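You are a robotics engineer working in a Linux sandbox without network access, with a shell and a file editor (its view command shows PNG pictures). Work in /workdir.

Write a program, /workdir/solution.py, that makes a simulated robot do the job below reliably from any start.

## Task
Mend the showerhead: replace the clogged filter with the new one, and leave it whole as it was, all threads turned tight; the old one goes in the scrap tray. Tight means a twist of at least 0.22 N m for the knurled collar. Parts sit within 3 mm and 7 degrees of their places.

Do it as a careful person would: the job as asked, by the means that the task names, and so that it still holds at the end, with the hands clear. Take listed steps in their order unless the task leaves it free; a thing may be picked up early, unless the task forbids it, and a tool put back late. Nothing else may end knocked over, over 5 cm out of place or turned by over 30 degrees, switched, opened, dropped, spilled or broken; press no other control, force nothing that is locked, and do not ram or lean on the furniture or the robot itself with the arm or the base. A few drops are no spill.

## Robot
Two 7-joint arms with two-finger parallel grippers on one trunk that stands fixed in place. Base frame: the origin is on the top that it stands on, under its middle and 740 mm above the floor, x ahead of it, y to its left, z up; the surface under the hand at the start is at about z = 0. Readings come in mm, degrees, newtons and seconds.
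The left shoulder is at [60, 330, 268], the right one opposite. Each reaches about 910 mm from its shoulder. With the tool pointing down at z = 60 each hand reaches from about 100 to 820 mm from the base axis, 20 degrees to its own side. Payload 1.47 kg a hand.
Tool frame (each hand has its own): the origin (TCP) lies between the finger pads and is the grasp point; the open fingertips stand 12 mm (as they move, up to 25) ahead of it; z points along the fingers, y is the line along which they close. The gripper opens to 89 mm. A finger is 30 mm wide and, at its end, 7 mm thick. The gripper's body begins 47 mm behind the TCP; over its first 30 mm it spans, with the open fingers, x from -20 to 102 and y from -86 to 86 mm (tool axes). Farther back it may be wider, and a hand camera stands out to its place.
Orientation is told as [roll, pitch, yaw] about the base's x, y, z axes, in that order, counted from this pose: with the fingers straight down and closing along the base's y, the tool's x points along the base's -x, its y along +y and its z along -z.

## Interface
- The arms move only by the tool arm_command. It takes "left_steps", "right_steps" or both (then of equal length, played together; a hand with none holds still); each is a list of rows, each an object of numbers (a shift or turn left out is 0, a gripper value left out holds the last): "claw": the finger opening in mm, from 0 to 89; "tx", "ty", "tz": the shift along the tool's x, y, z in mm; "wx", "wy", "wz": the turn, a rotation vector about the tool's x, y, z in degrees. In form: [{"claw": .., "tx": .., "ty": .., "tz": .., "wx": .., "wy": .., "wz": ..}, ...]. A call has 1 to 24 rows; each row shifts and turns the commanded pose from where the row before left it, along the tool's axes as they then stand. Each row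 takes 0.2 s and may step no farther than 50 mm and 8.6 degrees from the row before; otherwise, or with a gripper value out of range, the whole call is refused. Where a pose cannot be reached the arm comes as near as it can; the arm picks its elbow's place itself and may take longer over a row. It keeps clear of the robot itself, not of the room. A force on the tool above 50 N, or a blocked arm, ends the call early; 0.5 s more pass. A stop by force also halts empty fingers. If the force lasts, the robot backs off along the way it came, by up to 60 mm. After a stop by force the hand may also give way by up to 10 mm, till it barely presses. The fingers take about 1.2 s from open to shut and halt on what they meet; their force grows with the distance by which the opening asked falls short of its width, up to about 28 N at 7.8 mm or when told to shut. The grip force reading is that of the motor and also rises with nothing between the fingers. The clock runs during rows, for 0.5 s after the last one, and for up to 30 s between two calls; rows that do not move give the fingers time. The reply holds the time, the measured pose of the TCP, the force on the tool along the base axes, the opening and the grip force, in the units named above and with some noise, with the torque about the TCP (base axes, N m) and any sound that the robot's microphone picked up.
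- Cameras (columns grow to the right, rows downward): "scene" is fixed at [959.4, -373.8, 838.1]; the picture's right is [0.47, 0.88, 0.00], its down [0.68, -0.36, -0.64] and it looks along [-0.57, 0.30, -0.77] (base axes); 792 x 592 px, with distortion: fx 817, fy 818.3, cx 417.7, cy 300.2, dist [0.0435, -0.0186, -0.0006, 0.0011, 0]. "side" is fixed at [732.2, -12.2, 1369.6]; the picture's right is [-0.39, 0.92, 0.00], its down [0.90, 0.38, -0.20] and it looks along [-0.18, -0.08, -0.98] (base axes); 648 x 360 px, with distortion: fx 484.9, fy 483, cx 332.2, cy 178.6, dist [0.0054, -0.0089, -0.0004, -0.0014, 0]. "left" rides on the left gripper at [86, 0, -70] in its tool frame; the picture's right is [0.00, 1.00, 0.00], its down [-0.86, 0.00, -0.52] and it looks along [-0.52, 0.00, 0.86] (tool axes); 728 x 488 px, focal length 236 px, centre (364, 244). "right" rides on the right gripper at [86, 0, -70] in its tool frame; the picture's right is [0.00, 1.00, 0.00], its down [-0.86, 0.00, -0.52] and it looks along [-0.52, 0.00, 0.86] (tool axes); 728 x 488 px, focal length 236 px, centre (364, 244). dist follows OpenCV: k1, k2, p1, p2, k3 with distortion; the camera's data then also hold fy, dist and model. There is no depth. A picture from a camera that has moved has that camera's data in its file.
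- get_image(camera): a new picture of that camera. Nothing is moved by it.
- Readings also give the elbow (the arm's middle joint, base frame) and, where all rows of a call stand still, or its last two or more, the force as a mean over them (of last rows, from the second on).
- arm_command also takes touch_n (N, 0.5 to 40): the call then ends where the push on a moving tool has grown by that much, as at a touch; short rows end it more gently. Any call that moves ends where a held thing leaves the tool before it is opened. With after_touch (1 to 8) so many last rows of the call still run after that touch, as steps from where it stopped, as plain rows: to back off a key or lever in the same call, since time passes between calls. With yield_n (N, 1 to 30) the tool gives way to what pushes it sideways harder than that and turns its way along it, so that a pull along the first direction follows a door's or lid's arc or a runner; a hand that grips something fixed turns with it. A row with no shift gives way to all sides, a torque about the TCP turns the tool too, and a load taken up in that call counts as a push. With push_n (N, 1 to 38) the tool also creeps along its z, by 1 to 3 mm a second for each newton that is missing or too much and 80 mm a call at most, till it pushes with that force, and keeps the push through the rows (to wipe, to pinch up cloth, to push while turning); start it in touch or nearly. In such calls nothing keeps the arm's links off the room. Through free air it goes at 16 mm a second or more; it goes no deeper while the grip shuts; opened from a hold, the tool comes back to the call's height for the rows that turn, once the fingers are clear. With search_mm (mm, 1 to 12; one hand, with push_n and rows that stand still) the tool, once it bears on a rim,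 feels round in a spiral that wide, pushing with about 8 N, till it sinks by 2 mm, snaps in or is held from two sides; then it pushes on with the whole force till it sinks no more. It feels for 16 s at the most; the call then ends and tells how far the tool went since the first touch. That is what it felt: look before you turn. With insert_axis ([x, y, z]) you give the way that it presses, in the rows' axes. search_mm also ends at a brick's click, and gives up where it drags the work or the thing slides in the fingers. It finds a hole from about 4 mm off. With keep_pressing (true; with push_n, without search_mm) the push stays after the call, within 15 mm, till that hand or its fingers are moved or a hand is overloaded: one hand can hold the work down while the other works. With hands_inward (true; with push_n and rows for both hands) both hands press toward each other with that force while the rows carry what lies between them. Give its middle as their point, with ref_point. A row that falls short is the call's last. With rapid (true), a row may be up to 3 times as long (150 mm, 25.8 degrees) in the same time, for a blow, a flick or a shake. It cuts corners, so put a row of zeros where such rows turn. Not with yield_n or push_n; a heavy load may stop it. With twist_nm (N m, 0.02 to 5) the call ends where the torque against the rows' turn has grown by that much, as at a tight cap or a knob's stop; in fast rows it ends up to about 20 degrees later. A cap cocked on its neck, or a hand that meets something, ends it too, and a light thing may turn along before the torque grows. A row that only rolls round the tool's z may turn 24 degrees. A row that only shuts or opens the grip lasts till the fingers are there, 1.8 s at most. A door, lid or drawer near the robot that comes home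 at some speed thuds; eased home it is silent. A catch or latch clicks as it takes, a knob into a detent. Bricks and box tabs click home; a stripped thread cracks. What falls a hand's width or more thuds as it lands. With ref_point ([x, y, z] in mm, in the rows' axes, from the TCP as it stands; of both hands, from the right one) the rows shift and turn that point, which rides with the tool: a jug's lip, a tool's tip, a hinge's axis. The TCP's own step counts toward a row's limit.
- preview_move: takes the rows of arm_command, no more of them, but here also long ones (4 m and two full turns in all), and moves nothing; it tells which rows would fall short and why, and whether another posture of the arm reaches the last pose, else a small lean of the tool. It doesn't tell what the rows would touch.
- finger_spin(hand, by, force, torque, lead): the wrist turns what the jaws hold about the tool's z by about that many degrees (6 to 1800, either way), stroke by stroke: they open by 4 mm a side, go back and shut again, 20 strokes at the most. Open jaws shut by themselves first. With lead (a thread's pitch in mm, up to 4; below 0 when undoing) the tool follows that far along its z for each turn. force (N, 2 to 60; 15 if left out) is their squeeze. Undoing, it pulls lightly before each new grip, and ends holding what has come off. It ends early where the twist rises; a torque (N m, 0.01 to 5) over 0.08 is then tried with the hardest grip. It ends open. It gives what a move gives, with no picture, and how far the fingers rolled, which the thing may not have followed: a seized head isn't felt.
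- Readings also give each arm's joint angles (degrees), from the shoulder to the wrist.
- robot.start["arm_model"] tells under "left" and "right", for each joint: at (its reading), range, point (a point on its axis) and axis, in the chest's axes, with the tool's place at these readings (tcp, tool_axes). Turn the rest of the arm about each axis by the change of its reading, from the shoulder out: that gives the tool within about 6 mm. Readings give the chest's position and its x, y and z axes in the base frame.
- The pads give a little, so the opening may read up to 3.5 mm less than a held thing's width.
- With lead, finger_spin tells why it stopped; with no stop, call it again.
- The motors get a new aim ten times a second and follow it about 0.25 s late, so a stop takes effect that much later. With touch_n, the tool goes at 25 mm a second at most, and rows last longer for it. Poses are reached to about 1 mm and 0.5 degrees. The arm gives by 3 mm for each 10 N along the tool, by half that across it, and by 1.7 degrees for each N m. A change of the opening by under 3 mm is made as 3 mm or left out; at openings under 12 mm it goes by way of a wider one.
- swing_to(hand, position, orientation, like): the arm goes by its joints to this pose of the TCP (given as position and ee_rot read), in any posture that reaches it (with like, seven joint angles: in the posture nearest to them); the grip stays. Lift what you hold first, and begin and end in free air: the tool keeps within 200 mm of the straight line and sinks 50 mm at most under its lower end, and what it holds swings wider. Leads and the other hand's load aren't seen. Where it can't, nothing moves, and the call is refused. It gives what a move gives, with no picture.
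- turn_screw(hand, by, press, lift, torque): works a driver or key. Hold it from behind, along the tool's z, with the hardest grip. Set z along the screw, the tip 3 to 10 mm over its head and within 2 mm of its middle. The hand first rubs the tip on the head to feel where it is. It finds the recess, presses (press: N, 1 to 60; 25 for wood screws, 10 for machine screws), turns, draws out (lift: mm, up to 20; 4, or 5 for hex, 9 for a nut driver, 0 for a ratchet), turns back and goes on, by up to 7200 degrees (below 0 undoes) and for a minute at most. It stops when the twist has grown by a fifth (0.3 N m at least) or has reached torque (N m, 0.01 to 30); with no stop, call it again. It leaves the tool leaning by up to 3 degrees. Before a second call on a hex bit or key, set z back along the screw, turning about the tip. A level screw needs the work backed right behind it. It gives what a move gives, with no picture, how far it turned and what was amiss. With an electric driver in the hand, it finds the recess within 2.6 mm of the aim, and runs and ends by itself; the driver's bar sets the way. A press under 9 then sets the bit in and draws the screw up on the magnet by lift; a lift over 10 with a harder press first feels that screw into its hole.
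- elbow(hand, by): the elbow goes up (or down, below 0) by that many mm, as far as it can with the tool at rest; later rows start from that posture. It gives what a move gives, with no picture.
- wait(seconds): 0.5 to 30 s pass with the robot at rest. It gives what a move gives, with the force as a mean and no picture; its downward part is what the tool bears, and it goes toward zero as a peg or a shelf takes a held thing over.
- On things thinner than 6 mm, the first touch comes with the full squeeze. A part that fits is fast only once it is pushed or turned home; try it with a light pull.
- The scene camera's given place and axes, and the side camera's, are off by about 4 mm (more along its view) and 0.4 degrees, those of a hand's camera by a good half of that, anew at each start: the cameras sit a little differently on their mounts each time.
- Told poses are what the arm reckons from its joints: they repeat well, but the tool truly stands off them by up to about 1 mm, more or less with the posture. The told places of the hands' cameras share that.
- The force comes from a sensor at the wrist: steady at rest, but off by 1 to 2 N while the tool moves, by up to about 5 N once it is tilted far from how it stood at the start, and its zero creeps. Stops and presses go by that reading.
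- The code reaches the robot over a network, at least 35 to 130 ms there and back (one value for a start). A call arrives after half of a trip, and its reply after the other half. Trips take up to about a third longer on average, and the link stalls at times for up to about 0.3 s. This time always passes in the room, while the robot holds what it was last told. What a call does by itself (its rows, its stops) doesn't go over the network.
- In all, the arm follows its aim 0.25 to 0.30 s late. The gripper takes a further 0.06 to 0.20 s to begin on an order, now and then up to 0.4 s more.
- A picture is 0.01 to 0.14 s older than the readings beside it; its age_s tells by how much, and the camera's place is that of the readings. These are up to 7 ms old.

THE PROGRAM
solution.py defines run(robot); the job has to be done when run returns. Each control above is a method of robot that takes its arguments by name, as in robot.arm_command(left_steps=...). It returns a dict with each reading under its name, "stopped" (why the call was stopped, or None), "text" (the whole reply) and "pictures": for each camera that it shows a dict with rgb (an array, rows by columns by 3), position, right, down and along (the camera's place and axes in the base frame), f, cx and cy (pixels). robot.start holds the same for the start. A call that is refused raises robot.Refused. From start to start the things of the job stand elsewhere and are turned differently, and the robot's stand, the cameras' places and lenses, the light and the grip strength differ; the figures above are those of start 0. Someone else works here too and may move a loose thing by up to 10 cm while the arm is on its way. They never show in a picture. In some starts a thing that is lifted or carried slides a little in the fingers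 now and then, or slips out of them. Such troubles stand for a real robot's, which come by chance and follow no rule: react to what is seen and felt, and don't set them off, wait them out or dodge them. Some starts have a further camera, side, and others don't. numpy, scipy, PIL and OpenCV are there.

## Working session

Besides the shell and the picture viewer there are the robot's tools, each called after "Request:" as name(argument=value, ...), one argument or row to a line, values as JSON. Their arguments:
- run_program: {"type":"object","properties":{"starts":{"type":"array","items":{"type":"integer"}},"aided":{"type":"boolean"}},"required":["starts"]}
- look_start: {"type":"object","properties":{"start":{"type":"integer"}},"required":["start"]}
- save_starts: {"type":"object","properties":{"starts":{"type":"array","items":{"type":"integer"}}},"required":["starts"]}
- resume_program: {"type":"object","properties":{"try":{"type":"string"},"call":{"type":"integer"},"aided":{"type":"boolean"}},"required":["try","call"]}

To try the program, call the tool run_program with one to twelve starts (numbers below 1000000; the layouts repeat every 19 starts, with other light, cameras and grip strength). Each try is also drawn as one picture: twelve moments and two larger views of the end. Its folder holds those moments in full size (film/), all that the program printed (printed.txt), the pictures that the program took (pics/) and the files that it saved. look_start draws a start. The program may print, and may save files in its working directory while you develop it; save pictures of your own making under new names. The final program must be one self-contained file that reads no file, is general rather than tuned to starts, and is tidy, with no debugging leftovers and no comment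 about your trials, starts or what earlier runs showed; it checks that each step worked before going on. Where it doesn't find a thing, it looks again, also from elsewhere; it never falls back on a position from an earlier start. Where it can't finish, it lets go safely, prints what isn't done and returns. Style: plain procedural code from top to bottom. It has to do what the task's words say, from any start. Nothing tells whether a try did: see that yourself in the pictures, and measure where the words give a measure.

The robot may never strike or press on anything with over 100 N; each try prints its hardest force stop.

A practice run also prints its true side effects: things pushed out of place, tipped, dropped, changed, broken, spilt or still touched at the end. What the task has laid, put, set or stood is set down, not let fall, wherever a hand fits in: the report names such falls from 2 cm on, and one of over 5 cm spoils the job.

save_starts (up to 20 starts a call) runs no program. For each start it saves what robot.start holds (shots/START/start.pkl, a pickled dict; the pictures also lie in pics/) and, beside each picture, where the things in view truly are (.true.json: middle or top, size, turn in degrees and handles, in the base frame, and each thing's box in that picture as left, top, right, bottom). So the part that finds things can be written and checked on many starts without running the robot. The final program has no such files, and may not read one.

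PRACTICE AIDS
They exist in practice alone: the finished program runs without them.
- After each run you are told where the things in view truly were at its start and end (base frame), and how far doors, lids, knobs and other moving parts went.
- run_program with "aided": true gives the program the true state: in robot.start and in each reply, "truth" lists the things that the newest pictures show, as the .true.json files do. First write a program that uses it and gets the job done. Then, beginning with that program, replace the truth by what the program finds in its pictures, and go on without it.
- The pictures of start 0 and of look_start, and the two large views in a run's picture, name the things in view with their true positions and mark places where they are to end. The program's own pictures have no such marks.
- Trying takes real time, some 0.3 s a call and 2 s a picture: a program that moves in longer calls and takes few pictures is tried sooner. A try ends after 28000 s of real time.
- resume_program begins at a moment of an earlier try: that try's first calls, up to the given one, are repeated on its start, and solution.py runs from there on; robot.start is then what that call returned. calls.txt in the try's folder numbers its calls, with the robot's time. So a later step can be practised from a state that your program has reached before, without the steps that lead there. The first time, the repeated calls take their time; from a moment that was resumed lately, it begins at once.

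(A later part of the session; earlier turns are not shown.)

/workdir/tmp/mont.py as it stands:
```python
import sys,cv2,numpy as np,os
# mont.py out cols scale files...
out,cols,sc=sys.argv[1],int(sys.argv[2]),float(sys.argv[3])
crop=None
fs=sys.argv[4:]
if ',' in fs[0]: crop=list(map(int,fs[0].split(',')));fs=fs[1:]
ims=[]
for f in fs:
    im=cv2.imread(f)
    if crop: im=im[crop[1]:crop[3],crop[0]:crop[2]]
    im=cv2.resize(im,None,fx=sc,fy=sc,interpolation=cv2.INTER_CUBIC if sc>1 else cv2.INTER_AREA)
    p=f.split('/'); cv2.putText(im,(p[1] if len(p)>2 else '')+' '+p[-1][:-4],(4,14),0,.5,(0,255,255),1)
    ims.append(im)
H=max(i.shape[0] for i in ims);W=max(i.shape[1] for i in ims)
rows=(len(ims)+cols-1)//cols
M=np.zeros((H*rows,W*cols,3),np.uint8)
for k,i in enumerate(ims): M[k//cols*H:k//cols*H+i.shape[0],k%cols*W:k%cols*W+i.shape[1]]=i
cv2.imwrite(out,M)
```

```bash
cd /workdir; cat tmp/src/30_see.py; cat tmp/src/40_move.py; cat tmp/dev.py; cat tmp/t_start.py
```

```text
# ---------------------------------------------------------------- pictures

def project(view, points):
    """Pixel coordinates and depths of points of the base frame."""
    local = (points - view.eye.astype(points.dtype)) @ view.axes.T.astype(points.dtype)
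    depth = np.maximum(local[..., 2], 5)
    x, y = local[..., 0] / depth, local[..., 1] / depth
    if view.distortion is not None:
        k1, k2, p1, p2, k3 = map(float, view.distortion)
        r = np.minimum(x * x + y * y, 1)
        gain = 1 + r * (k1 + r * (k2 + r * k3))
        x, y = x * gain + 2 * p1 * x * y + p2 * (r + 2 * x * x), y * gain + 2 * p2 * x * y + p1 * (r + 2 * y * y)
    return np.stack([x * view.fx + view.cx, y * view.fy + view.cy], -1), depth


def sample(image, pixels):
    flat = np.clip(pixels, -9, 9999).reshape(-1, 2).astype(np.float32)
    padded = np.resize(flat, (len(flat) // 1024 + 1, 1024, 2))
    values = cv2.remap(image, padded, None, cv2.INTER_LINEAR)
    return values.reshape(-1, *image.shape[2:])[:len(flat)].reshape(pixels.shape[:-1] + image.shape[2:])


def in_sight(view, points):
    """Pixel coordinates of points, and whether each is in the picture with nothing known in front of it."""
    pixels, depth = project(view, points)
    return pixels, (depth > 20) & (sample(view.nearness, pixels) * depth < 1) & (sample(view.frame, pixels) > 0.99)


def hide(view, points, nearness=None):
    """Marks what lies behind the convex body with these corners as hidden."""
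    pixels, depth = project(view, points)
    if depth.min() > 5:
        mask = np.zeros(view.frame.shape, np.uint8)
        cv2.fillConvexPoly(mask, cv2.convexHull(np.clip(pixels, -9999, 9999).astype(np.int32)), 1)
        np.maximum(view.nearness, nearness or 1 / depth.mean(), out=view.nearness, where=mask > 0)


def ring(radius, z=0.0, count=16):
    return radius * heading(np.arange(count) * 360 / count) + z * UP


def hide_robot(view, camera):
    ball = unit(box_points((-1, -1, -1), (1, 1, 1), 1))
    for hand, shoulder in SHOULDER.items():
        if hand != camera:
            for *centre, radius in arm_model(hand, tool_pose(hand)[None])[0][0]:
                hide(view, centre + 1.15 * radius * ball)
        for z, radius in ((0, 58), (60, 50), (120, 55), (180, 65), (240, 70)):
            hide(view, shoulder * [1, 1, 0] + np.vstack([ring(radius, z), ring(radius, z + 60)]))
    hide(view, np.vstack([ring(47), ring(47, 85)]))
    hide(view, box_points((-108, -30, 85), (72, 30, 116), 200))
    for z in range(110, 900, 130):
        hide(view, np.vstack([ring(24, h) - [0.26 * (h - 110), 0, 0] for h in (z, z + 130)]))
    if camera in SHOULDER:
        for low, high in hand_boxes(job.reading[camera + "_width"])[:6]:
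            corners = box_points(np.maximum(low, [-99, -99, -62]), high, 200)
            hide(view, view.tcp + corners @ view.tool.T, 1)
        view.nearness[int(view.cy + 0.77 * view.fy):] = 1


def leaflet_points(across, z):
    """Points of the leaflet's slanted board, in its own axes."""
    across, z = (a.ravel() for a in np.meshgrid(across, z))
    return np.stack([across, z / LEAFLET_SLOPE - LEAFLET_HALF_DEPTH, z], -1)


def hide_things(view, subject):
    """Marks what lies behind the leaflet, the showerhead and the parts other than the subject as hidden."""
    if job.leaflet is not None:
        for across in np.arange(-LEAFLET_HALF_WIDTH, LEAFLET_HALF_WIDTH, 70):
            for z in np.arange(0, LEAFLET_TOP, 53):
                tile = leaflet_points([across - 5, across + 75], [z, z + 58])
                hide(view, tile @ turn(job.leaflet[2]).T + job.leaflet * [1, 1, 0], 1)
    if job.head is not None and subject != "head" and (subject is None or job.parts[subject].where != "head"):
        hide(view, job.head + np.vstack([ring(34, 10), ring(30, 85), ring(22, 110)]))
    for name, part in job.parts.items():
        if name != subject and part.where in ("table", "tray", "hand"):
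            centre, axis = part_pose(name)
            shape = SHAPES[name]
            body = np.vstack([ring(shape.radius + 3, z) for z in (-shape.height / 2, shape.height / 2)])
            hide(view, centre + body @ frame_of(axis, view.eye - centre).T)


def make_view(camera, picture, subject=None):
    """A picture with its camera's data, its colours and edges, and a map of what is hidden in it."""
    rgb = np.asarray(picture["rgb"], np.float32)
    view = SimpleNamespace(
        eye=np.array(picture["position"], float), distortion=picture.get("dist"), colours={},
        axes=np.array([picture["right"], picture["down"], picture["along"]], float),
        fx=float(picture["f"]), fy=float(picture.get("fy", picture["f"])),
        cx=float(picture["cx"]) - 0.5, cy=float(picture["cy"]) - 0.5, rgb=cv2.GaussianBlur(rgb, (0, 0), 0.6),
        frame=np.ones(rgb.shape[:2], np.float32), nearness=np.zeros(rgb.shape[:2], np.float32))
    if camera in SHOULDER:
        place, axes = job.mount[camera]
        view.tool = view.axes.T @ axes
        view.tcp = view.eye - view.tool @ place
        view.eye = view.eye + view.tool @ job.mount_error[camera]

    level = np.log(cv2.GaussianBlur(rgb, (0, 0), 0.9) + 8)
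    chroma = level[..., ::2] - level[..., 1:2]
    some, mat = chroma[::4, ::4].reshape(-1, 2), np.array(COLOURS["mat"])
    for within in (0.16, 0.1, 0.08):
        close = np.linalg.norm(some - mat, axis=1) < within
        mat = np.median(some[close], 0) if close.sum() > 200 else mat
    view.chroma = chroma - (mat - COLOURS["mat"]).astype(np.float32)
    view.light = level[..., 1] - np.median(level[::4, ::4, 1].ravel()[close] if close.any() else level)

    red = view.rgb[..., 0]
    view.dark = 1 - red / (cv2.morphologyEx(red, cv2.MORPH_CLOSE, np.ones((11, 11), np.uint8)) + 1)
    gx, gy = (cv2.Sobel(level, cv2.CV_32F, *order) / 8 for order in ((1, 0), (0, 1)))
    xx, yy, xy = (cv2.GaussianBlur(dot(a, b), (0, 0), 0.9) for a, b in ((gx, gx), (gy, gy), (gx, gy)))
    weak = 0.0006 + 4 * np.median((xx + yy)[::4, ::4].ravel()[close] if close.any() else 0)
    view.edges = np.dstack([xx - yy, 2 * xy]) / (xx + yy + weak)[..., None].astype(np.float32)
    hide_robot(view, camera)
    hide_things(view, subject)
    return view


def look(camera, subject=None):
    return make_view(camera, job.robot.get_image(camera=camera)["pictures"][camera], subject)


def colour_map(view, colour):
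    """How well each pixel fits a colour, from 0 to 1; with no colour, how much of an edge it shows."""
    if colour is None:
        return np.linalg.norm(view.edges, axis=-1)
    if colour not in view.colours:
        target = np.array(COLOURS[colour], np.float32)
        off, strength = view.chroma - target, np.linalg.norm(target)
        along = off @ unit(target)
        misfit = (dot(off, off) - along ** 2) / (0.055 + 0.08 * strength) ** 2 + (along / (0.055 + 0.22 * strength)) ** 2
        darkest = {"cream": -0.3, "grey": -1.0}.get(colour, -1.6)
        view.colours[colour] = (np.exp(-misfit / 2) * np.clip((view.light - darkest) / 0.3, 0, 1)).astype(np.float32)
    return view.colours[colour]


def top_view(views, colour, z, near, reach):
    """Maps of a colour at the height z, within reach of a place: its mean over the views, and its highest value."""
    (i0, j0), (i1, j1) = cell_of(np.array(near[:2]) - reach), cell_of(np.array(near[:2]) + reach)
    patch = np.s_[i0:i1 + 1, j0:j1 + 1]
    points = np.dstack([job.cells[patch], np.full_like(job.cells[patch][..., 0], z)])
    total, count, highest = np.zeros((3, CELLS, CELLS), np.float32)
    for view in views:
        pixels, seen = in_sight(view, points)
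        value = sample(colour_map(view, colour), pixels) * seen
        total[patch] += value
        count[patch] += seen
        highest[patch] = np.maximum(highest[patch], value)
    return (total + 0.06) / (count + 0.2), highest


def match(views, layers, near, reach, step, yaws):
    """The place (x, y, yaw) where layers of (colour, points at one height, weight) fit best, and their score."""
    size = reach + max(np.abs(points[:, :2]).max() for _, points, _ in layers)
    maps = {key: top_view(views, *key, near, size)[0] for key in {(colour, p[0, 2]) for colour, p, _ in layers}}
    span = np.arange(-reach, reach + 1, step)
    places = np.stack(np.meshgrid(near[0] + span, near[1] + span, yaws), -1).reshape(-1, 3)
    places = places[map_at(job.inside, places) > 30]
    steps = np.array([step, step, yaws[1] - yaws[0] if len(yaws) > 1 else 0])
    for _ in range(4):
        along, across, scores = heading(places[:, 2]), heading(places[:, 2] + 90), 0
        for colour, points, weight in layers:
            for x, y, z in points:
                scores += weight / len(points) * map_at(maps[colour, z], places + x * along + y * across)
        best = places[np.argsort(-scores)[:12]]
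        steps = steps / 2
        places = (best[:, None] + (np.indices((5, 5, 5)).reshape(3, -1).T - 2) * steps).reshape(-1, 3)
    return best[0], scores.max()


def rectangle(half_x, half_y, z, step):
    points = box_points((-half_x, -half_y, -step), (half_x, half_y, step), step)
    return points[points[:, 2] == 0] + z * UP


def find_head(views):
    layers = [("wood", ring(43, PLATE_TOP, 24), 0.4), ("grey", np.vstack([ring(6, 111, 4), ring(15, 111, 8)]), 0.3),
              ("mat", ring(82, 0, 24), 0.3)]
    place, score = match(views, layers, (350, 0), 800, 10, [0])
    return place * [1, 1, 0] if score > 0.45 else None


def find_tray(views, near=(350, 0), reach=800):
    layers = [("red", rectangle(60, 45, TRAY_RIM, 12), 0.5), ("red", rectangle(54, 39, 0, 12), 0.5),
              ("red", rectangle(70, 55, TRAY_RIM, 12), -0.3), ("red", rectangle(68, 53, 0, 12), -0.3)]
    place, score = match(views, layers, near, reach, 16, np.arange(0, 180, 20))
    return place if score > 0.3 else None


def find_leaflet(views):
    inside, outside = np.arange(-200, 201, 25), [-228, 228]
    layers = [("mat", np.c_[inside, np.full(len(inside), -LEAFLET_HALF_DEPTH - 14), 0 * inside], 0.25),
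              ("mat", leaflet_points(inside, [10]), -0.25)]
    for z in (10, 70, 135, 200, 255):
        layers += [("cream", leaflet_points(inside, [z]), 0.15), ("cream", leaflet_points(outside, [z]), -0.06)]
    place, score = match(views, layers, (200, 0), 750, 30, np.arange(0, 360, 10))
    return place if score > 0.35 else None


def map_table(views):
    """Adds the mat that the views show to what is known of it, and maps how far inside its outline each cell lies."""
    job.mat |= top_view(views, "mat", 0, (200, 0), 1100)[1] > 0.6
    mat = 1 - grown(1 - job.mat.astype(np.uint8), 8)
    labels = cv2.connectedComponents(grown(mat, 40))[1]
    own = (labels == np.bincount(labels[mat > 0]).argmax()) & (mat > 0)
    table = np.zeros((CELLS, CELLS), np.uint8)
    cv2.fillConvexPoly(table, cv2.convexHull(cv2.findNonZero(own.astype(np.uint8))), 1)
    job.inside = CELL * (cv2.distanceTransform(table, cv2.DIST_L2, 5) - cv2.distanceTransform(1 - table, cv2.DIST_L2, 5))


def map_obstacles():
    """Works out what stands in the way; where neither mat nor a known thing was seen, something tall may stand."""
    heights = stand_heights()
    if job.leaflet is not None:
        across, back = in_axes_of(job.leaflet, job.cells)
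        board = (abs(across) < LEAFLET_HALF_WIDTH + 5) & (abs(back) < LEAFLET_HALF_DEPTH + 4)
        slope = np.clip((back + LEAFLET_HALF_DEPTH + 6) * LEAFLET_SLOPE, 0, LEAFLET_TOP + 4)
        heights = np.maximum(heights, board * slope).astype(np.float32)
    known = heights > 0
    parts = [(part.centre, 30) for part in job.parts.values() if part.where == "table"]
    for thing, radius in [(job.head, 75), (job.tray, 80)] + parts:
        if thing is not None:
            known |= np.linalg.norm(job.cells - thing[:2], axis=-1) < radius
    explained = job.mat | (grown(known.astype(np.uint8), 30) > 0) | (job.inside < 0)
    clutter = grown(1 - grown(explained.astype(np.uint8), 12), 16) > 0
    set_room(np.maximum(heights, CLUTTER_TOP * clutter).astype(np.float32))


def frame_of(axis, toward):
    """Axes whose z is the given axis and whose x points as nearly as it can toward a direction."""
    x = unit(toward - dot(toward, axis) * axis + 1e-6 * np.array([1, 2, 3]))
    return np.stack([x, np.cross(axis, x), axis], -1)


def unhidden(shape, points, eye):
    """Which points of a part, in its own axes, the part itself leaves in sight from the eye."""
    rays = eye - points
    rise = np.where(abs(rays[:, 2]) < 1e-6, 1e-6, rays[:, 2])
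    clear = np.ones(len(points), bool)
    for radius, low, high in shape.solids:
        ends = np.sort([(low + 1 - points[:, 2]) / rise, (high - 1 - points[:, 2]) / rise], axis=0).clip(0, 1)
        nearest = np.clip(-dot(points[:, :2], rays[:, :2]) / dot(rays[:, :2], rays[:, :2]), *ends)
        inside = np.linalg.norm(points[:, :2] + nearest[:, None] * rays[:, :2], axis=1) < radius - 0.5
        clear &= ~(inside & (ends[1] > ends[0]))
    return clear


def outline(name, centre, axis, eye, spacing):
    """What shows of a part: points on its edges, the edges' directions, and points of its colour."""
    shape, frame = SHAPES[name], frame_of(axis, eye - centre)
    eye = (eye - centre) @ frame
    points = [ring(radius, z, int(6.3 * radius / spacing) + 4) for radius, z in shape.rings]
    directions = [unit(np.cross(UP, p)) for p in points]
    for radius, low, high in shape.solids:
        if eye[0] > radius:
            graze = np.degrees(np.arccos(radius / eye[0]))
            heights = np.arange(low + spacing / 2, high, spacing)[:, None] * UP
            points += [radius * heading(side * graze) + heights for side in (1, -1)]
            directions += [UP + 0 * heights] * 2
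    points, directions = np.vstack(points), np.vstack(directions)
    paint = np.vstack([np.zeros((0, 3))] + [ring(radius, z, 12) for radius, z in shape.paint])
    clear = unhidden(shape, points, eye)
    if job.parts[name].where == "head":
        clear &= points[:, 2] > shape.rings[0][1] - 1
    return points[clear] @ frame.T, directions[clear] @ frame.T, paint[unhidden(shape, paint, eye)] @ frame.T


def edge_normals(view, points, directions):
    pixels, seen = in_sight(view, points)
    along = unit(project(view, points + 0.1 * directions)[0] - pixels)
    return pixels, along[..., ::-1] * [1, -1], seen


def shows_dots(view, name, centre, axis):
    return bool(SHAPES[name].dots) and angle_between(axis, unit(view.eye - centre)) < 62


def dottedness(view, name, centres, axis):
    """How clearly the circles of dots show on a part's top, from 0 to 1."""
    shape, frame = SHAPES[name], frame_of(axis, view.eye - centres[0])
    on, off = (np.vstack([ring(radius + shift, shape.height / 2, 29) for radius in shape.dots]) @ frame.T
               for shift in (0, -3))
    on, off = (np.minimum(sample(view.dark, project(view, centres[:, None] + p)[0]), 0.4).mean(1) for p in (on, off))
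    return np.clip((on - off) / 0.12, 0, 1)


def part_scores(view, name, centres, axis, spacing=4.0):
    """How well the picture shows the part at each of the centres, from 0 to about 1."""
    points, directions, paint = outline(name, centres.mean(0), axis, view.eye, spacing)
    pixels, normals, seen = edge_normals(view, centres[:, None] + points, directions)
    edges, (nx, ny) = sample(view.edges, pixels), np.moveaxis(normals, -1, 0)
    agreement = (edges[..., 0] * (nx * nx - ny * ny) + edges[..., 1] * 2 * nx * ny) * seen
    scores = agreement.sum(1) / np.maximum(seen.sum(1), 0.6 * len(points))
    if shows_dots(view, name, centres.mean(0), axis):
        scores = 0.65 * scores + 0.35 * dottedness(view, name, centres, axis)
    if len(paint):
        pixels, seen = in_sight(view, centres[:, None] + paint)
        coloured = (sample(colour_map(view, SHAPES[name].colour), pixels) * seen).sum(1)
        scores *= np.clip(0.3 + 1.5 * coloured / np.maximum(seen.sum(1), 0.5 * len(paint)), 0, 1)
    return scores


def edge_marks(view, name, centre, axis, reach):
    """Points of a part's outline with the pixels of the edges near them, the edges' normals and their weights."""
    points, directions, _ = outline(name, centre, axis, view.eye, 1.5)
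    pixels, normals, seen = edge_normals(view, centre + points, directions)
    offsets = np.arange(-reach - 1, reach + 1.1, 0.5)
    profile = sample(view.rgb, pixels[:, None] + offsets[:, None] * normals[:, None])
    slope, offsets = np.linalg.norm(profile[:, 2:] - profile[:, :-2], axis=-1), offsets[1:-1]
    peaks = (slope[:, 1:-1] >= slope[:, :-2]) & (slope[:, 1:-1] > slope[:, 2:])
    merit = peaks * slope[:, 1:-1] / (slope[:, 1:-1] + 10) * np.exp(-(offsets[1:-1] / reach) ** 2)
    rows, best = np.arange(len(points)), merit.argmax(1) + 1
    before, at, after = (slope[rows, best + i] for i in (-1, 0, 1))
    shift = offsets[best] + np.clip(0.25 * (after - before) / np.maximum(2 * at - before - after, 1e-3), -0.3, 0.3)
    return points, pixels + shift[:, None] * normals, normals, seen * peaks.any(1) * at / (at + 12)


def dot_marks(view, name, centre, axis):
    """The same for the dark dots on the top of the face or the disc, each taken to lie on one of its circles."""
    shape, top = SHAPES[name], centre + axis * SHAPES[name].height / 2
    if not shows_dots(view, name, centre, axis):
        return np.zeros((0, 3)), np.zeros((0, 2)), np.zeros((0, 2)), np.zeros(0)
    rim = project(view, top + ring(shape.dots[-1] + 3) @ frame_of(axis, view.eye - centre).T)[0]
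    dark = view.dark * cv2.fillConvexPoly(np.zeros(view.dark.shape, np.uint8), np.int32(np.rint(rim)), 1)
    dark = np.maximum(dark - max(0.15, 0.5 * dark.max()), 0)
    count, labels = cv2.connectedComponents((dark > 0).astype(np.uint8), connectivity=4)
    rows, columns = np.nonzero(dark)
    mass, u, v = (np.bincount(labels[rows, columns], dark[rows, columns] * a, count)[1:] for a in (1, columns, rows))
    pixels = np.c_[u / mass, v / mass]
    rays = np.c_[(pixels - (view.cx, view.cy)) / (view.fx, view.fy), np.ones(len(pixels))] @ view.axes
    spots = view.eye - top + rays * (dot(top - view.eye, axis) / dot(rays, axis))[:, None]
    off = abs(np.linalg.norm(spots, axis=1)[:, None] - shape.dots)
    points = top + unit(spots) * np.array(shape.dots)[off.argmin(1), None]
    _, normals, seen = edge_normals(view, points, unit(np.cross(axis, spots)))
    return points - centre, pixels, normals, 2.5 * seen * (off.min(1) < 2)


def refine(view, name, centre, axis, give, frame=np.eye(3)):
    """Draws a part's pose onto the picture's edges. give: how far it may shift along and turn about the frame's axes."""
    def moved(change):
        change = change * give
        return centre + frame @ change[:3], Rotation.from_rotvec(frame @ change[3:], degrees=True)

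    def misfit(change):
        middle, rotation = moved(change)
        off = weights * dot(project(view, middle + rotation.apply(points))[0] - pixels, normals)
        return np.r_[off / np.sqrt(np.sqrt(1 + (off / (0.15 * reach)) ** 4)), 1.5 * change]

    change = np.zeros(6)
    for reach in (4, 3, 2, 2):
        middle, rotation = moved(change)
        pose = view, name, middle, rotation.apply(axis)
        points, pixels, normals, weights = map(np.concatenate, zip(edge_marks(*pose, reach), dot_marks(*pose)))
        points = rotation.inv().apply(points)
        change = least_squares(misfit, change, max_nfev=8).x
    middle, rotation = moved(change)
    return middle, rotation.apply(axis)


def best_fit(view, name, guesses, give, frame=np.eye(3)):
    """Of guesses (centres, axis), the pose that the picture bears out best: (score, centre, axis)."""
    ranked = []
    for centres, axis in guesses:
        scores = part_scores(view, name, centres, axis)
        ranked.append((scores.max(), centres[scores.argmax()], axis))
    ranked.sort(key=lambda item: -item[0])
    fits = [refine(view, name, centre, axis, np.array(give), frame) for _, centre, axis in ranked[:5]]
    scored = [(part_scores(view, name, centre[None], axis, 2)[0], centre, axis) for centre, axis in fits]
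    return max(scored, key=lambda item: item[0])


def spread(centre, reach, step, axes=np.eye(3)[:2]):
    """A square of points around a centre."""
    span = np.arange(-reach, reach + 0.1, step)
    return centre + np.stack(np.meshgrid(span, span), -1).reshape(-1, 2) @ axes


# ---------------------------------------------------------------- moving the arms

def tool_pose(hand):
    return np.array(list(job.reading[hand + "_position"]) + list(job.reading[hand + "_ee_rot"]), float)


def part_pose(name):
    """A part's middle and axis in the base frame, also while it is held."""
    part = job.parts[name]
    if part.where != "hand":
        return part.centre, part.axis
    pose = tool_pose(part.hand)
    return pose[:3] + tool_axes(pose) @ part.centre, tool_axes(pose) @ part.axis


def begin(robot, start):
    vars(job).clear()
    job.robot, job.reading, job.dice = robot, dict(start), np.random.default_rng(0)
    job.aim = {hand: tool_pose(hand) for hand in SHOULDER}
    job.head = job.tray = job.leaflet = None
    job.parts = {name: SimpleNamespace(where="lost" if name == "new filter" else "head", centre=None, axis=UP)
                 for name in SHAPES}
    job.cells, job.mat = cell_centres(), np.zeros((CELLS, CELLS), bool)
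    job.cameras = list(start["pictures"])
    job.mount, job.mount_error = {}, {hand: np.zeros(3) for hand in SHOULDER}
    for hand, pose in job.aim.items():
        picture, axes = start["pictures"][hand], tool_axes(pose)
        job.mount[hand] = ((picture["position"] - pose[:3]) @ axes,
                           np.array([picture["right"], picture["down"], picture["along"]]) @ axes)


import sys,os,glob,json,pickle,time,re
sys.path.insert(0,'/workdir/tmp')
exec(''.join(open(f).read() for f in sorted(glob.glob('/workdir/tmp/src/[0-9]*.py'))))
import geo
def truth_of(s):
    T={}
    for f in glob.glob(f'shots/{s}/pics/*.true.json'):
        for x in json.load(open(f))['things']: T[x['name']]=x
    return T
def draw(im,view,name,centre,axis,col=(0,0,255),sc=1):
    p,_,_=outline(name,centre,axis,view.eye,1.5)
    uv,ok=in_sight(view,centre+p)
    for (u,v),o in zip((uv+.5)*sc-.5,ok):
        if o and 0<=v<im.shape[0]-1 and 0<=u<im.shape[1]-1: im[int(round(v)),int(round(u))]=col
def crop(view,name,centre,axis,txt='',half=60,sc=3):
    im=cv2.resize(np.clip(view.rgb[:,:,::-1]*1.2,0,255).astype(np.uint8),None,fx=sc,fy=sc,interpolation=cv2.INTER_CUBIC)
    draw(im,view,name,centre,axis,sc=sc)
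    u,v=(project(view,centre)[0]*sc).astype(int); h=half*sc
    im=cv2.copyMakeBorder(im,h,h,h,h,0); u=min(max(u,0),im.shape[1]-2*h); v=min(max(v,0),im.shape[0]-2*h)
    im=im[v:v+2*h,u:u+2*h].copy(); cv2.putText(im,txt,(3,12),0,.42,(0,255,255),1); return im
def sheet(ims,cols,out):
    while len(ims)%cols: ims.append(np.zeros_like(ims[0]))
    cv2.imwrite(out,np.vstack([np.hstack(ims[i:i+cols]) for i in range(0,len(ims),cols)]))
exec(open('tmp/dev.py').read())
ims=[]
for s in map(int,sys.argv[1:]):
    d=geo.load(s); T=truth_of(s); begin(None,d); t0=time.time()
    if os.environ.get('NOSIDE'): d['pictures'].pop('side',None)
    views=[make_view(c,p) for c,p in d['pictures'].items()]; t1=time.time()
    om=match; map_table(views)
    sc=[]
    def match(*a):
        r=om(*a); sc.append(round(float(r[1]),2)); return r
    job.head=find_head(views); tr=find_tray(views); lf=find_leaflet(views); match=om
    tt=T['scrap tray']; tl=T.get('leaflet')
    print(s,sc,'head',None if job.head is None else (job.head[:2]-T['spray face']['centre'][:2]).round(), 'tray',None if tr is None else ((tr[:2]-tt.get('top',tt.get('centre'))[:2]).round(),round((tr[2]-tt['yaw']+90)%180-90)),'leaf',lf if tl is None or lf is None else ((lf[:2]-tl['centre'][:2]).round(),round((lf[2]-tl['yaw']+180)%360-180)),round(t1-t0,1),round(time.time()-t1,1))
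    job.tray,job.leaflet=tr,lf; map_obstacles()
    im=np.zeros((CELLS,CELLS,3),np.uint8); im[job.inside>0]=(60,60,60); im[job.mat]=(0,140,0); H=height_map(3,()); im[...,2]=np.clip(H,0,255); im[H>0,0]=120
    im=np.ascontiguousarray(im[::-1,::-1][50:450,50:450]); cv2.putText(im,str(s),(4,16),0,.6,(0,255,255)); ims.append(cv2.resize(im,None,fx=.8,fy=.8,interpolation=cv2.INTER_AREA))
sheet(ims,5,'tmp/a.png')
```

```bash
cd /workdir; cat solution.py; cat tmp/lib.py; cat tmp/geo.py; ls runs/014_start0 runs/008_start0; head -c 1500 runs/008_start0/calls.txt
```

```text
import numpy as np, cv2
from scipy.spatial.transform import Rotation as Rot
R0=np.diag([-1.,1,-1])
S={}
def rmat(rpy): return Rot.from_euler('xyz',rpy,degrees=True).as_matrix()@R0
def init(robot): S['r']=robot; S['last']=robot.start
def pose(h):
    r=S['last']; return np.array(r[h+'_position'],float), rmat(r[h+'_ee_rot'])
def call(name,**k):
    r=getattr(S['r'],name)(**k)
    if 'left_position' in r or 'right_position' in r: S['last']={**S['last'],**r}
    return r
def show(r,h,tag=''):
    print(tag,'t',r.get('t'),'p',r.get(h+'_position'),'rot',r.get(h+'_ee_rot'),'F',r.get(h+'_wrist_force'),'T',r.get(h+'_torque'),'w',r.get(h+'_width'),'ff',r.get(h+'_finger_force'),'j',r.get(h+'_joint angles'),'stop',r.get('stopped'))
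def rows_to(p0,Ra,p1,Rb,step=40,ang=8,claw=None):
    rv=Rot.from_matrix(Ra.T@Rb).as_rotvec(degrees=True)
    n=int(max(1,np.ceil(np.linalg.norm(p1-p0)/step),np.ceil(np.linalg.norm(rv)/ang)))
    rows=[];R=Ra
    for i in range(n):
        d=R.T@(p1-p0)/n; w=rv/n
        row=dict(tx=d[0],ty=d[1],tz=d[2],wx=w[0],wy=w[1],wz=w[2])
        row={k:float(v) for k,v in row.items()}
        if claw is not None: row['claw']=claw
        rows.append(row); R=R@Rot.from_rotvec(w,degrees=True).as_matrix()
    return rows
def goto(h,p,rpy=None,step=40,claw=None,**k):
    p0,Ra=pose(h); Rb=Ra if rpy is None else rmat(rpy)
    rows=rows_to(p0,Ra,np.array(p,float),Rb,step,claw=claw)
    for i in range(0,len(rows),24):
        r=call('arm_command',**{h+'_steps':rows[i:i+24]},**k)
        if r['stopped']: break
    show(r,h,'goto'); return r
def grip(h,w):
    r=call('arm_command',**{h+'_steps':[{'claw':w}]}); show(r,h,'grip'); return r
def pic(c):
    r=call('get_image',camera=c); return r
def tip(w): return 12+np.sqrt(55**2-(35.465-(89-w)/2)**2)-42.039
def truth():
    for t in S['last'].get('truth',[]):
        if t['name']!='leaflet': print('   ',t)
def spin(h,**k):
    r=call('finger_spin',hand=h,**k); show(r,h,'spin'); print({k:v for k,v in r.items() if not k.startswith(('left_','right_','chest','text','truth','pictures'))}); return r
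def cmd(h,rows,tag='cmd',**k):
    r=call('arm_command',**{h+'_steps':rows},**k); show(r,h,tag)
    ex={k:v for k,v in r.items() if not k.startswith(('left_','right_','chest','text','truth','pictures')) and k not in('t','stopped') and 'allow' not in k}
    if ex: print('      ',ex)
    return r
def tr(name):
    for t in S['last'].get('truth',[]):
        if t['name']==name: print('     ',t)
def T(name):
    for t in S['last'].get('truth',[]):
        if t['name']==name: return np.array(t.get('centre',t.get('top')),float)
class Stop(Exception): pass
def go(h,p,rpy=None,**k):
    r=goto(h,p,rpy,**k)
    if r['stopped']: pic(h);pic('scene');truth(); raise Stop()
    return r
def run(robot):
    init(robot)
    h='right'
    p0,R=pose(h); z0=p0[2]
    w=robot.start['right_width']
    depth={160:60,159:60,140:22,150:38,145:50}[int(round(z0))]
    for ax in ('tx','ty'):
      for d in (1.5,2.5,3.5,5,-1.5,-2.5,-3.5,-5):
        call('arm_command',right_steps=[{ax:d}])
        r=call('arm_command',right_steps=[{'tz':depth/15}]*15,touch_n=5)
        p,R=pose(h)
        print(ax,d,'end off',np.round(R.T@(p-p0),1),'z',p[2],'F',r['right_wrist_force'],r['right_width'],bool(r['stopped']))
        up=z0-p[2] if r['stopped'] else depth
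        r=call('arm_command',right_steps=[{'tz':-up/5}]*5+[{ax:-d}])
        if r['stopped']: print(r['stopped']); return
    pic(h); truth()
import numpy as np, cv2
from scipy.spatial.transform import Rotation as Rot
R0=np.diag([-1.,1,-1])
S={}
def rmat(rpy): return Rot.from_euler('xyz',rpy,degrees=True).as_matrix()@R0
def init(robot): S['r']=robot; S['last']=robot.start
def pose(h):
    r=S['last']; return np.array(r[h+'_position'],float), rmat(r[h+'_ee_rot'])
def call(name,**k):
    r=getattr(S['r'],name)(**k)
    if 'left_position' in r or 'right_position' in r: S['last']={**S['last'],**r}
    return r
def show(r,h,tag=''):
    print(tag,'t',r.get('t'),'p',r.get(h+'_position'),'rot',r.get(h+'_ee_rot'),'F',r.get(h+'_wrist_force'),'T',r.get(h+'_torque'),'w',r.get(h+'_width'),'ff',r.get(h+'_finger_force'),'j',r.get(h+'_joint angles'),'stop',r.get('stopped'))
def rows_to(p0,Ra,p1,Rb,step=40,ang=8,claw=None):
    rv=Rot.from_matrix(Ra.T@Rb).as_rotvec(degrees=True)
    n=int(max(1,np.ceil(np.linalg.norm(p1-p0)/step),np.ceil(np.linalg.norm(rv)/ang)))
    rows=[];R=Ra
    for i in range(n):
        d=R.T@(p1-p0)/n; w=rv/n
        row=dict(tx=d[0],ty=d[1],tz=d[2],wx=w[0],wy=w[1],wz=w[2])
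        row={k:float(v) for k,v in row.items()}
        if claw is not None: row['claw']=claw
        rows.append(row); R=R@Rot.from_rotvec(w,degrees=True).as_matrix()
    return rows
def goto(h,p,rpy=None,step=40,claw=None,**k):
    p0,Ra=pose(h); Rb=Ra if rpy is None else rmat(rpy)
    rows=rows_to(p0,Ra,np.array(p,float),Rb,step,claw=claw)
    for i in range(0,len(rows),24):
        r=call('arm_command',**{h+'_steps':rows[i:i+24]},**k)
        if r['stopped']: break
    show(r,h,'goto'); return r
def grip(h,w):
    r=call('arm_command',**{h+'_steps':[{'claw':w}]}); show(r,h,'grip'); return r
def pic(c):
    r=call('get_image',camera=c); return r
def tip(w): return 12+np.sqrt(55**2-(35.465-(89-w)/2)**2)-42.039
def truth():
    for t in S['last'].get('truth',[]):
        if t['name']!='leaflet': print('   ',t)
def spin(h,**k):
    r=call('finger_spin',hand=h,**k); show(r,h,'spin'); print({k:v for k,v in r.items() if not k.startswith(('left_','right_','chest','text','truth','pictures'))}); return r
def cmd(h,rows,tag='cmd',**k):
    r=call('arm_command',**{h+'_steps':rows},**k); show(r,h,tag)
    ex={k:v for k,v in r.items() if not k.startswith(('left_','right_','chest','text','truth','pictures')) and k not in('t','stopped') and 'allow' not in k}
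    if ex: print('      ',ex)
    return r
def tr(name):
    for t in S['last'].get('truth',[]):
        if t['name']==name: print('     ',t)
def T(name):
    for t in S['last'].get('truth',[]):
        if t['name']==name: return np.array(t.get('centre',t.get('top')),float)
class Stop(Exception): pass
def go(h,p,rpy=None,**k):
    r=goto(h,p,rpy,**k)
    if r['stopped']: pic(h);pic('scene');truth(); raise Stop()
    return r
import pickle,json,numpy as np,cv2
def proj(pic,P):
    P=np.asarray(P,float)-pic['position']
    z=P@pic['along']; x=P@pic['right']/z; y=P@pic['down']/z
    if 'dist' in pic:
        k1,k2,p1,p2,k3=pic['dist']; r=x*x+y*y; g=1+k1*r+k2*r*r+k3*r**3
        x,y=x*g+2*p1*x*y+p2*(r+2*x*x),y*g+p1*(r+2*y*y)+2*p2*x*y
    return np.stack([pic['cx']+pic['f']*x,pic['cy']+pic.get('fy',pic['f'])*y],-1)
def load(s): return pickle.load(open(f'shots/{s}/start.pkl','rb'))
def line(im,pic,P,col,sc=1):
    cv2.polylines(im,[np.round((proj(pic,P)+.5)*sc-.5).astype(np.int32)],False,col,1,cv2.LINE_AA)
def circ(c,r):
    a=np.linspace(0,2*np.pi,40); return np.array(c)+r*np.stack([np.cos(a),np.sin(a),0*a],-1)
def box(im,pic,lo,hi,col,R=np.eye(3),p=np.zeros(3),sc=1):
    for a in range(3):
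        for i in (0,1):
            for j in (0,1):
                A=np.zeros((2,3)); A[:,a]=lo[a],hi[a]; A[:,(a+1)%3]=(lo,hi)[i][(a+1)%3]; A[:,(a+2)%3]=(lo,hi)[j][(a+2)%3]
                line(im,pic,A@R.T+p,col,sc)
def ray(pic,u,v):
    x=(u-pic['cx'])/pic['f'];y=(v-pic['cy'])/pic.get('fy',pic['f'])
    r=x*x+y*y
    if 'dist' in pic: g=1+pic['dist'][0]*r+pic['dist'][1]*r*r; x/=g;y/=g
    return np.array(pic['along'])+x*np.array(pic['right'])+y*np.array(pic['down'])
def hit(pic,u,v,ax,val):
    d=ray(pic,u,v);o=np.array(pic['position']);return o+d*(val-o[ax])/d[ax]
def pic(path):
    d=json.load(open(path+'.json')); d['rgb']=cv2.imread(path+'.png')[:,:,::-1].copy(); return d
runs/008_start0:
calls.txt
film
film.png
pics
printed.txt
solution.py

runs/014_start0:
calls.txt
film
film.png
printed.txt
solution.py
1 2.0 s arm_command
2 2.1 s get_image
3 4.1 s arm_command
4 4.2 s get_image
5 6.5 s arm_command
6 6.7 s get_image
7 9.0 s arm_command
8 9.2 s get_image
9 10.5 s arm_command
10 12.3 s arm_command
11 13.6 s arm_command
12 14.9 s arm_command
13 16.2 s arm_command
14 17.5 s arm_command
15 18.8 s arm_command
16 20.1 s arm_command
17 21.9 s arm_command
18 23.6 s arm_command
19 25.6 s arm_command
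20 26.4 s arm_command
21 28.5 s arm_command
22 30.4 s arm_command
23 32.1 s arm_command
24 34.0 s arm_command
25 34.9 s arm_command
26 36.9 s arm_command
27 38.8 s arm_command
28 40.5 s arm_command
29 42.4 s arm_command
30 43.3 s arm_command
31 45.3 s arm_command
32 47.2 s arm_command
33 48.7 s arm_command
34 50.6 s arm_command
35 51.5 s arm_command
36 53.3 s arm_command
37 55.3 s arm_command
38 56.8 s arm_command
39 58.7 s arm_command
40 59.6 s arm_command
41 61.4 s arm_command
42 63.4 s arm_command
43 65.1 s arm_command
44 66.9 s arm_command
45 67.8 s arm_command
46 69.8 s arm_command
47 71.7 s arm_command
48 73.4 s arm_command
49 75.3 s arm_command
50 76.2 s arm_command
51 78.2 s arm_command
52 80.2 s arm_command
53 81.6 s arm_command
54 82.9 s arm_command
55 84.8 s arm_command
56 85.7 s arm_command
57 87.7 s arm_command
58 89.6 s arm_command
59 91.0 s arm_command
60 92.3 s arm_command
61 94.3 s arm_command
62 95.3 s arm_command
63 97.3 s arm_command
64 99.2 s arm_command
65 100.9 s arm_command
66 102.3 s arm_command
67 102.5 s get_image
68 104.4 s arm_command
69 106.3 s arm_command
70 1
```

View /workdir/start0/pics/000_scene.png

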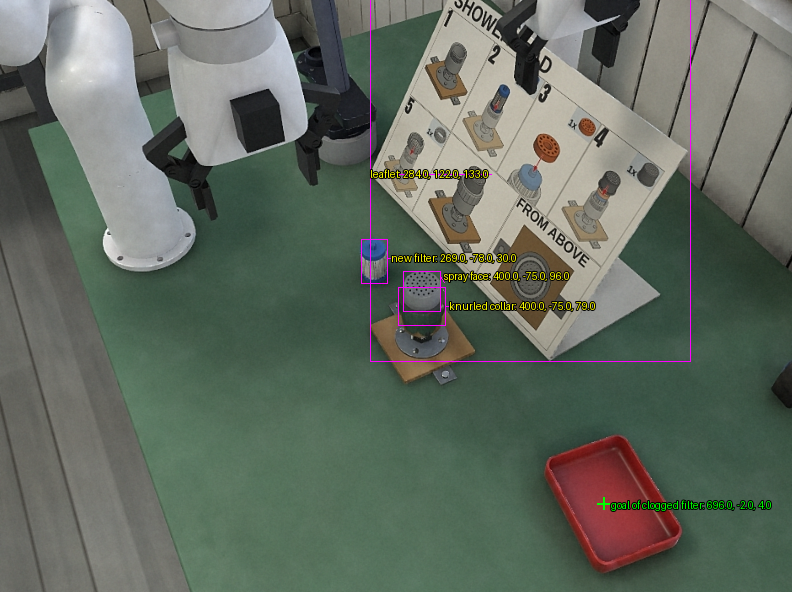

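```bash
cd /workdir; ls shots/8/pics; python3 tmp/mont.py tmp/m0.png 3 0.65 shots/8/pics/000_scene.png shots/6/pics/000_scene.png shots/17/pics/000_scene.png shots/3/pics/000_scene.png shots/14/pics/000_scene.png shots/11/pics/000_scene.png; python3 tmp/t_start.py 0 1 2 3 4 5 6 7 8 9 10 11 12 13 14 15 16 17 18
```

```text
000_left.json
000_left.png
000_left.true.json
000_right.json
000_right.png
000_right.true.json
000_scene.json
000_scene.png
000_scene.true.json
000_side.json
000_side.png
000_side.true.json
0 [0.77, 0.52, 0.77] head [2. 1.] tray (array([ 2., -2.]), -3) leaf (array([ 2., -2.]), 0) 0.9 4.4
1 [0.84, 0.56, 0.78] head [-1. -4.] tray (array([ 1., -3.]), 1) leaf (array([-1., -2.]), 0) 0.7 3.5
2 [0.81, 0.58, 0.81] head [-1.  0.] tray (array([ 1., -1.]), 0) leaf (array([ 3., -2.]), -1) 0.7 3.3
3 [0.82, 0.53, 0.7] head [-4. -6.] tray (array([ 3., -6.]), 2) leaf (array([ 0., -2.]), 1) 0.8 3.8
4 [0.72, 0.54, 0.7] head [ 5. -2.] tray (array([ 8., -4.]), 0) leaf (array([ 4., -2.]), 0) 0.7 3.6
5 [0.83, 0.53, 0.77] head [1. 2.] tray (array([ 0., -2.]), 0) leaf (array([ 1., -2.]), 1) 0.8 3.8
6 [0.84, 0.68, 0.74] head [2. 1.] tray (array([3., 1.]), 0) leaf (array([-0., -5.]), 0) 0.8 3.6
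7 [0.8, 0.5, 0.62] head [ 1. -8.] tray (array([ 0., -5.]), 0) leaf (array([ 1., -2.]), 0) 0.5 3.0
8 [0.69, 0.39, 0.47] head [4. 5.] tray (array([-2.,  1.]), -1) leaf [-216.25 -221.25   71.25] 0.6 3.2
9 [0.78, 0.49, 0.75] head [ 8. -0.] tray (array([5., 0.]), 2) leaf (array([10., -2.]), 0) 0.7 3.7
10 [0.79, 0.62, 0.78] head [-1. -2.] tray (array([ 1., -1.]), 0) leaf (array([7., 2.]), 0) 0.7 3.5
11 [0.83, 0.59, 0.76] head [5. 2.] tray (array([0., 0.]), -2) leaf (array([ 2., -3.]), 0) 0.9 3.7
12 [0.76, 0.37, 0.7] head [-1.  5.] tray (array([-4., 18.]), 4) leaf (array([0., 6.]), 0) 0.6 3.6
13 [0.81, 0.6, 0.77] head [-2.  1.] tray (array([-7.,  4.]), 0) leaf (array([-10.,   0.]), 0) 0.7 4.4
14 [0.83, 0.65, 0.76] head [-1. -1.] tray (array([0., 0.]), 3) leaf (array([-3., -4.]), 0) 0.7 3.3
15 [0.81, 0.53, 0.72] head [-1. -5.] tray (array([-1., -5.]), -2) leaf (array([ 2., -3.]), 1) 0.7 4.1
16 [0.81, 0.49, 0.79] head [ 0. -1.] tray (array([ 4., -3.]), 0) leaf (array([6., 1.]), -1) 0.8 3.7
17 [0.55, 0.49, 0.64] head [-2. -1.] tray (array([-1., -2.]), 2) leaf (array([-2.,  4.]), 0) 0.7 3.3
18 [0.79, 0.45, 0.7] head [ 5. -2.] tray (array([ 5., -5.]), -6) leaf (array([ 8., -2.]), -1) 0.7 3.8
```

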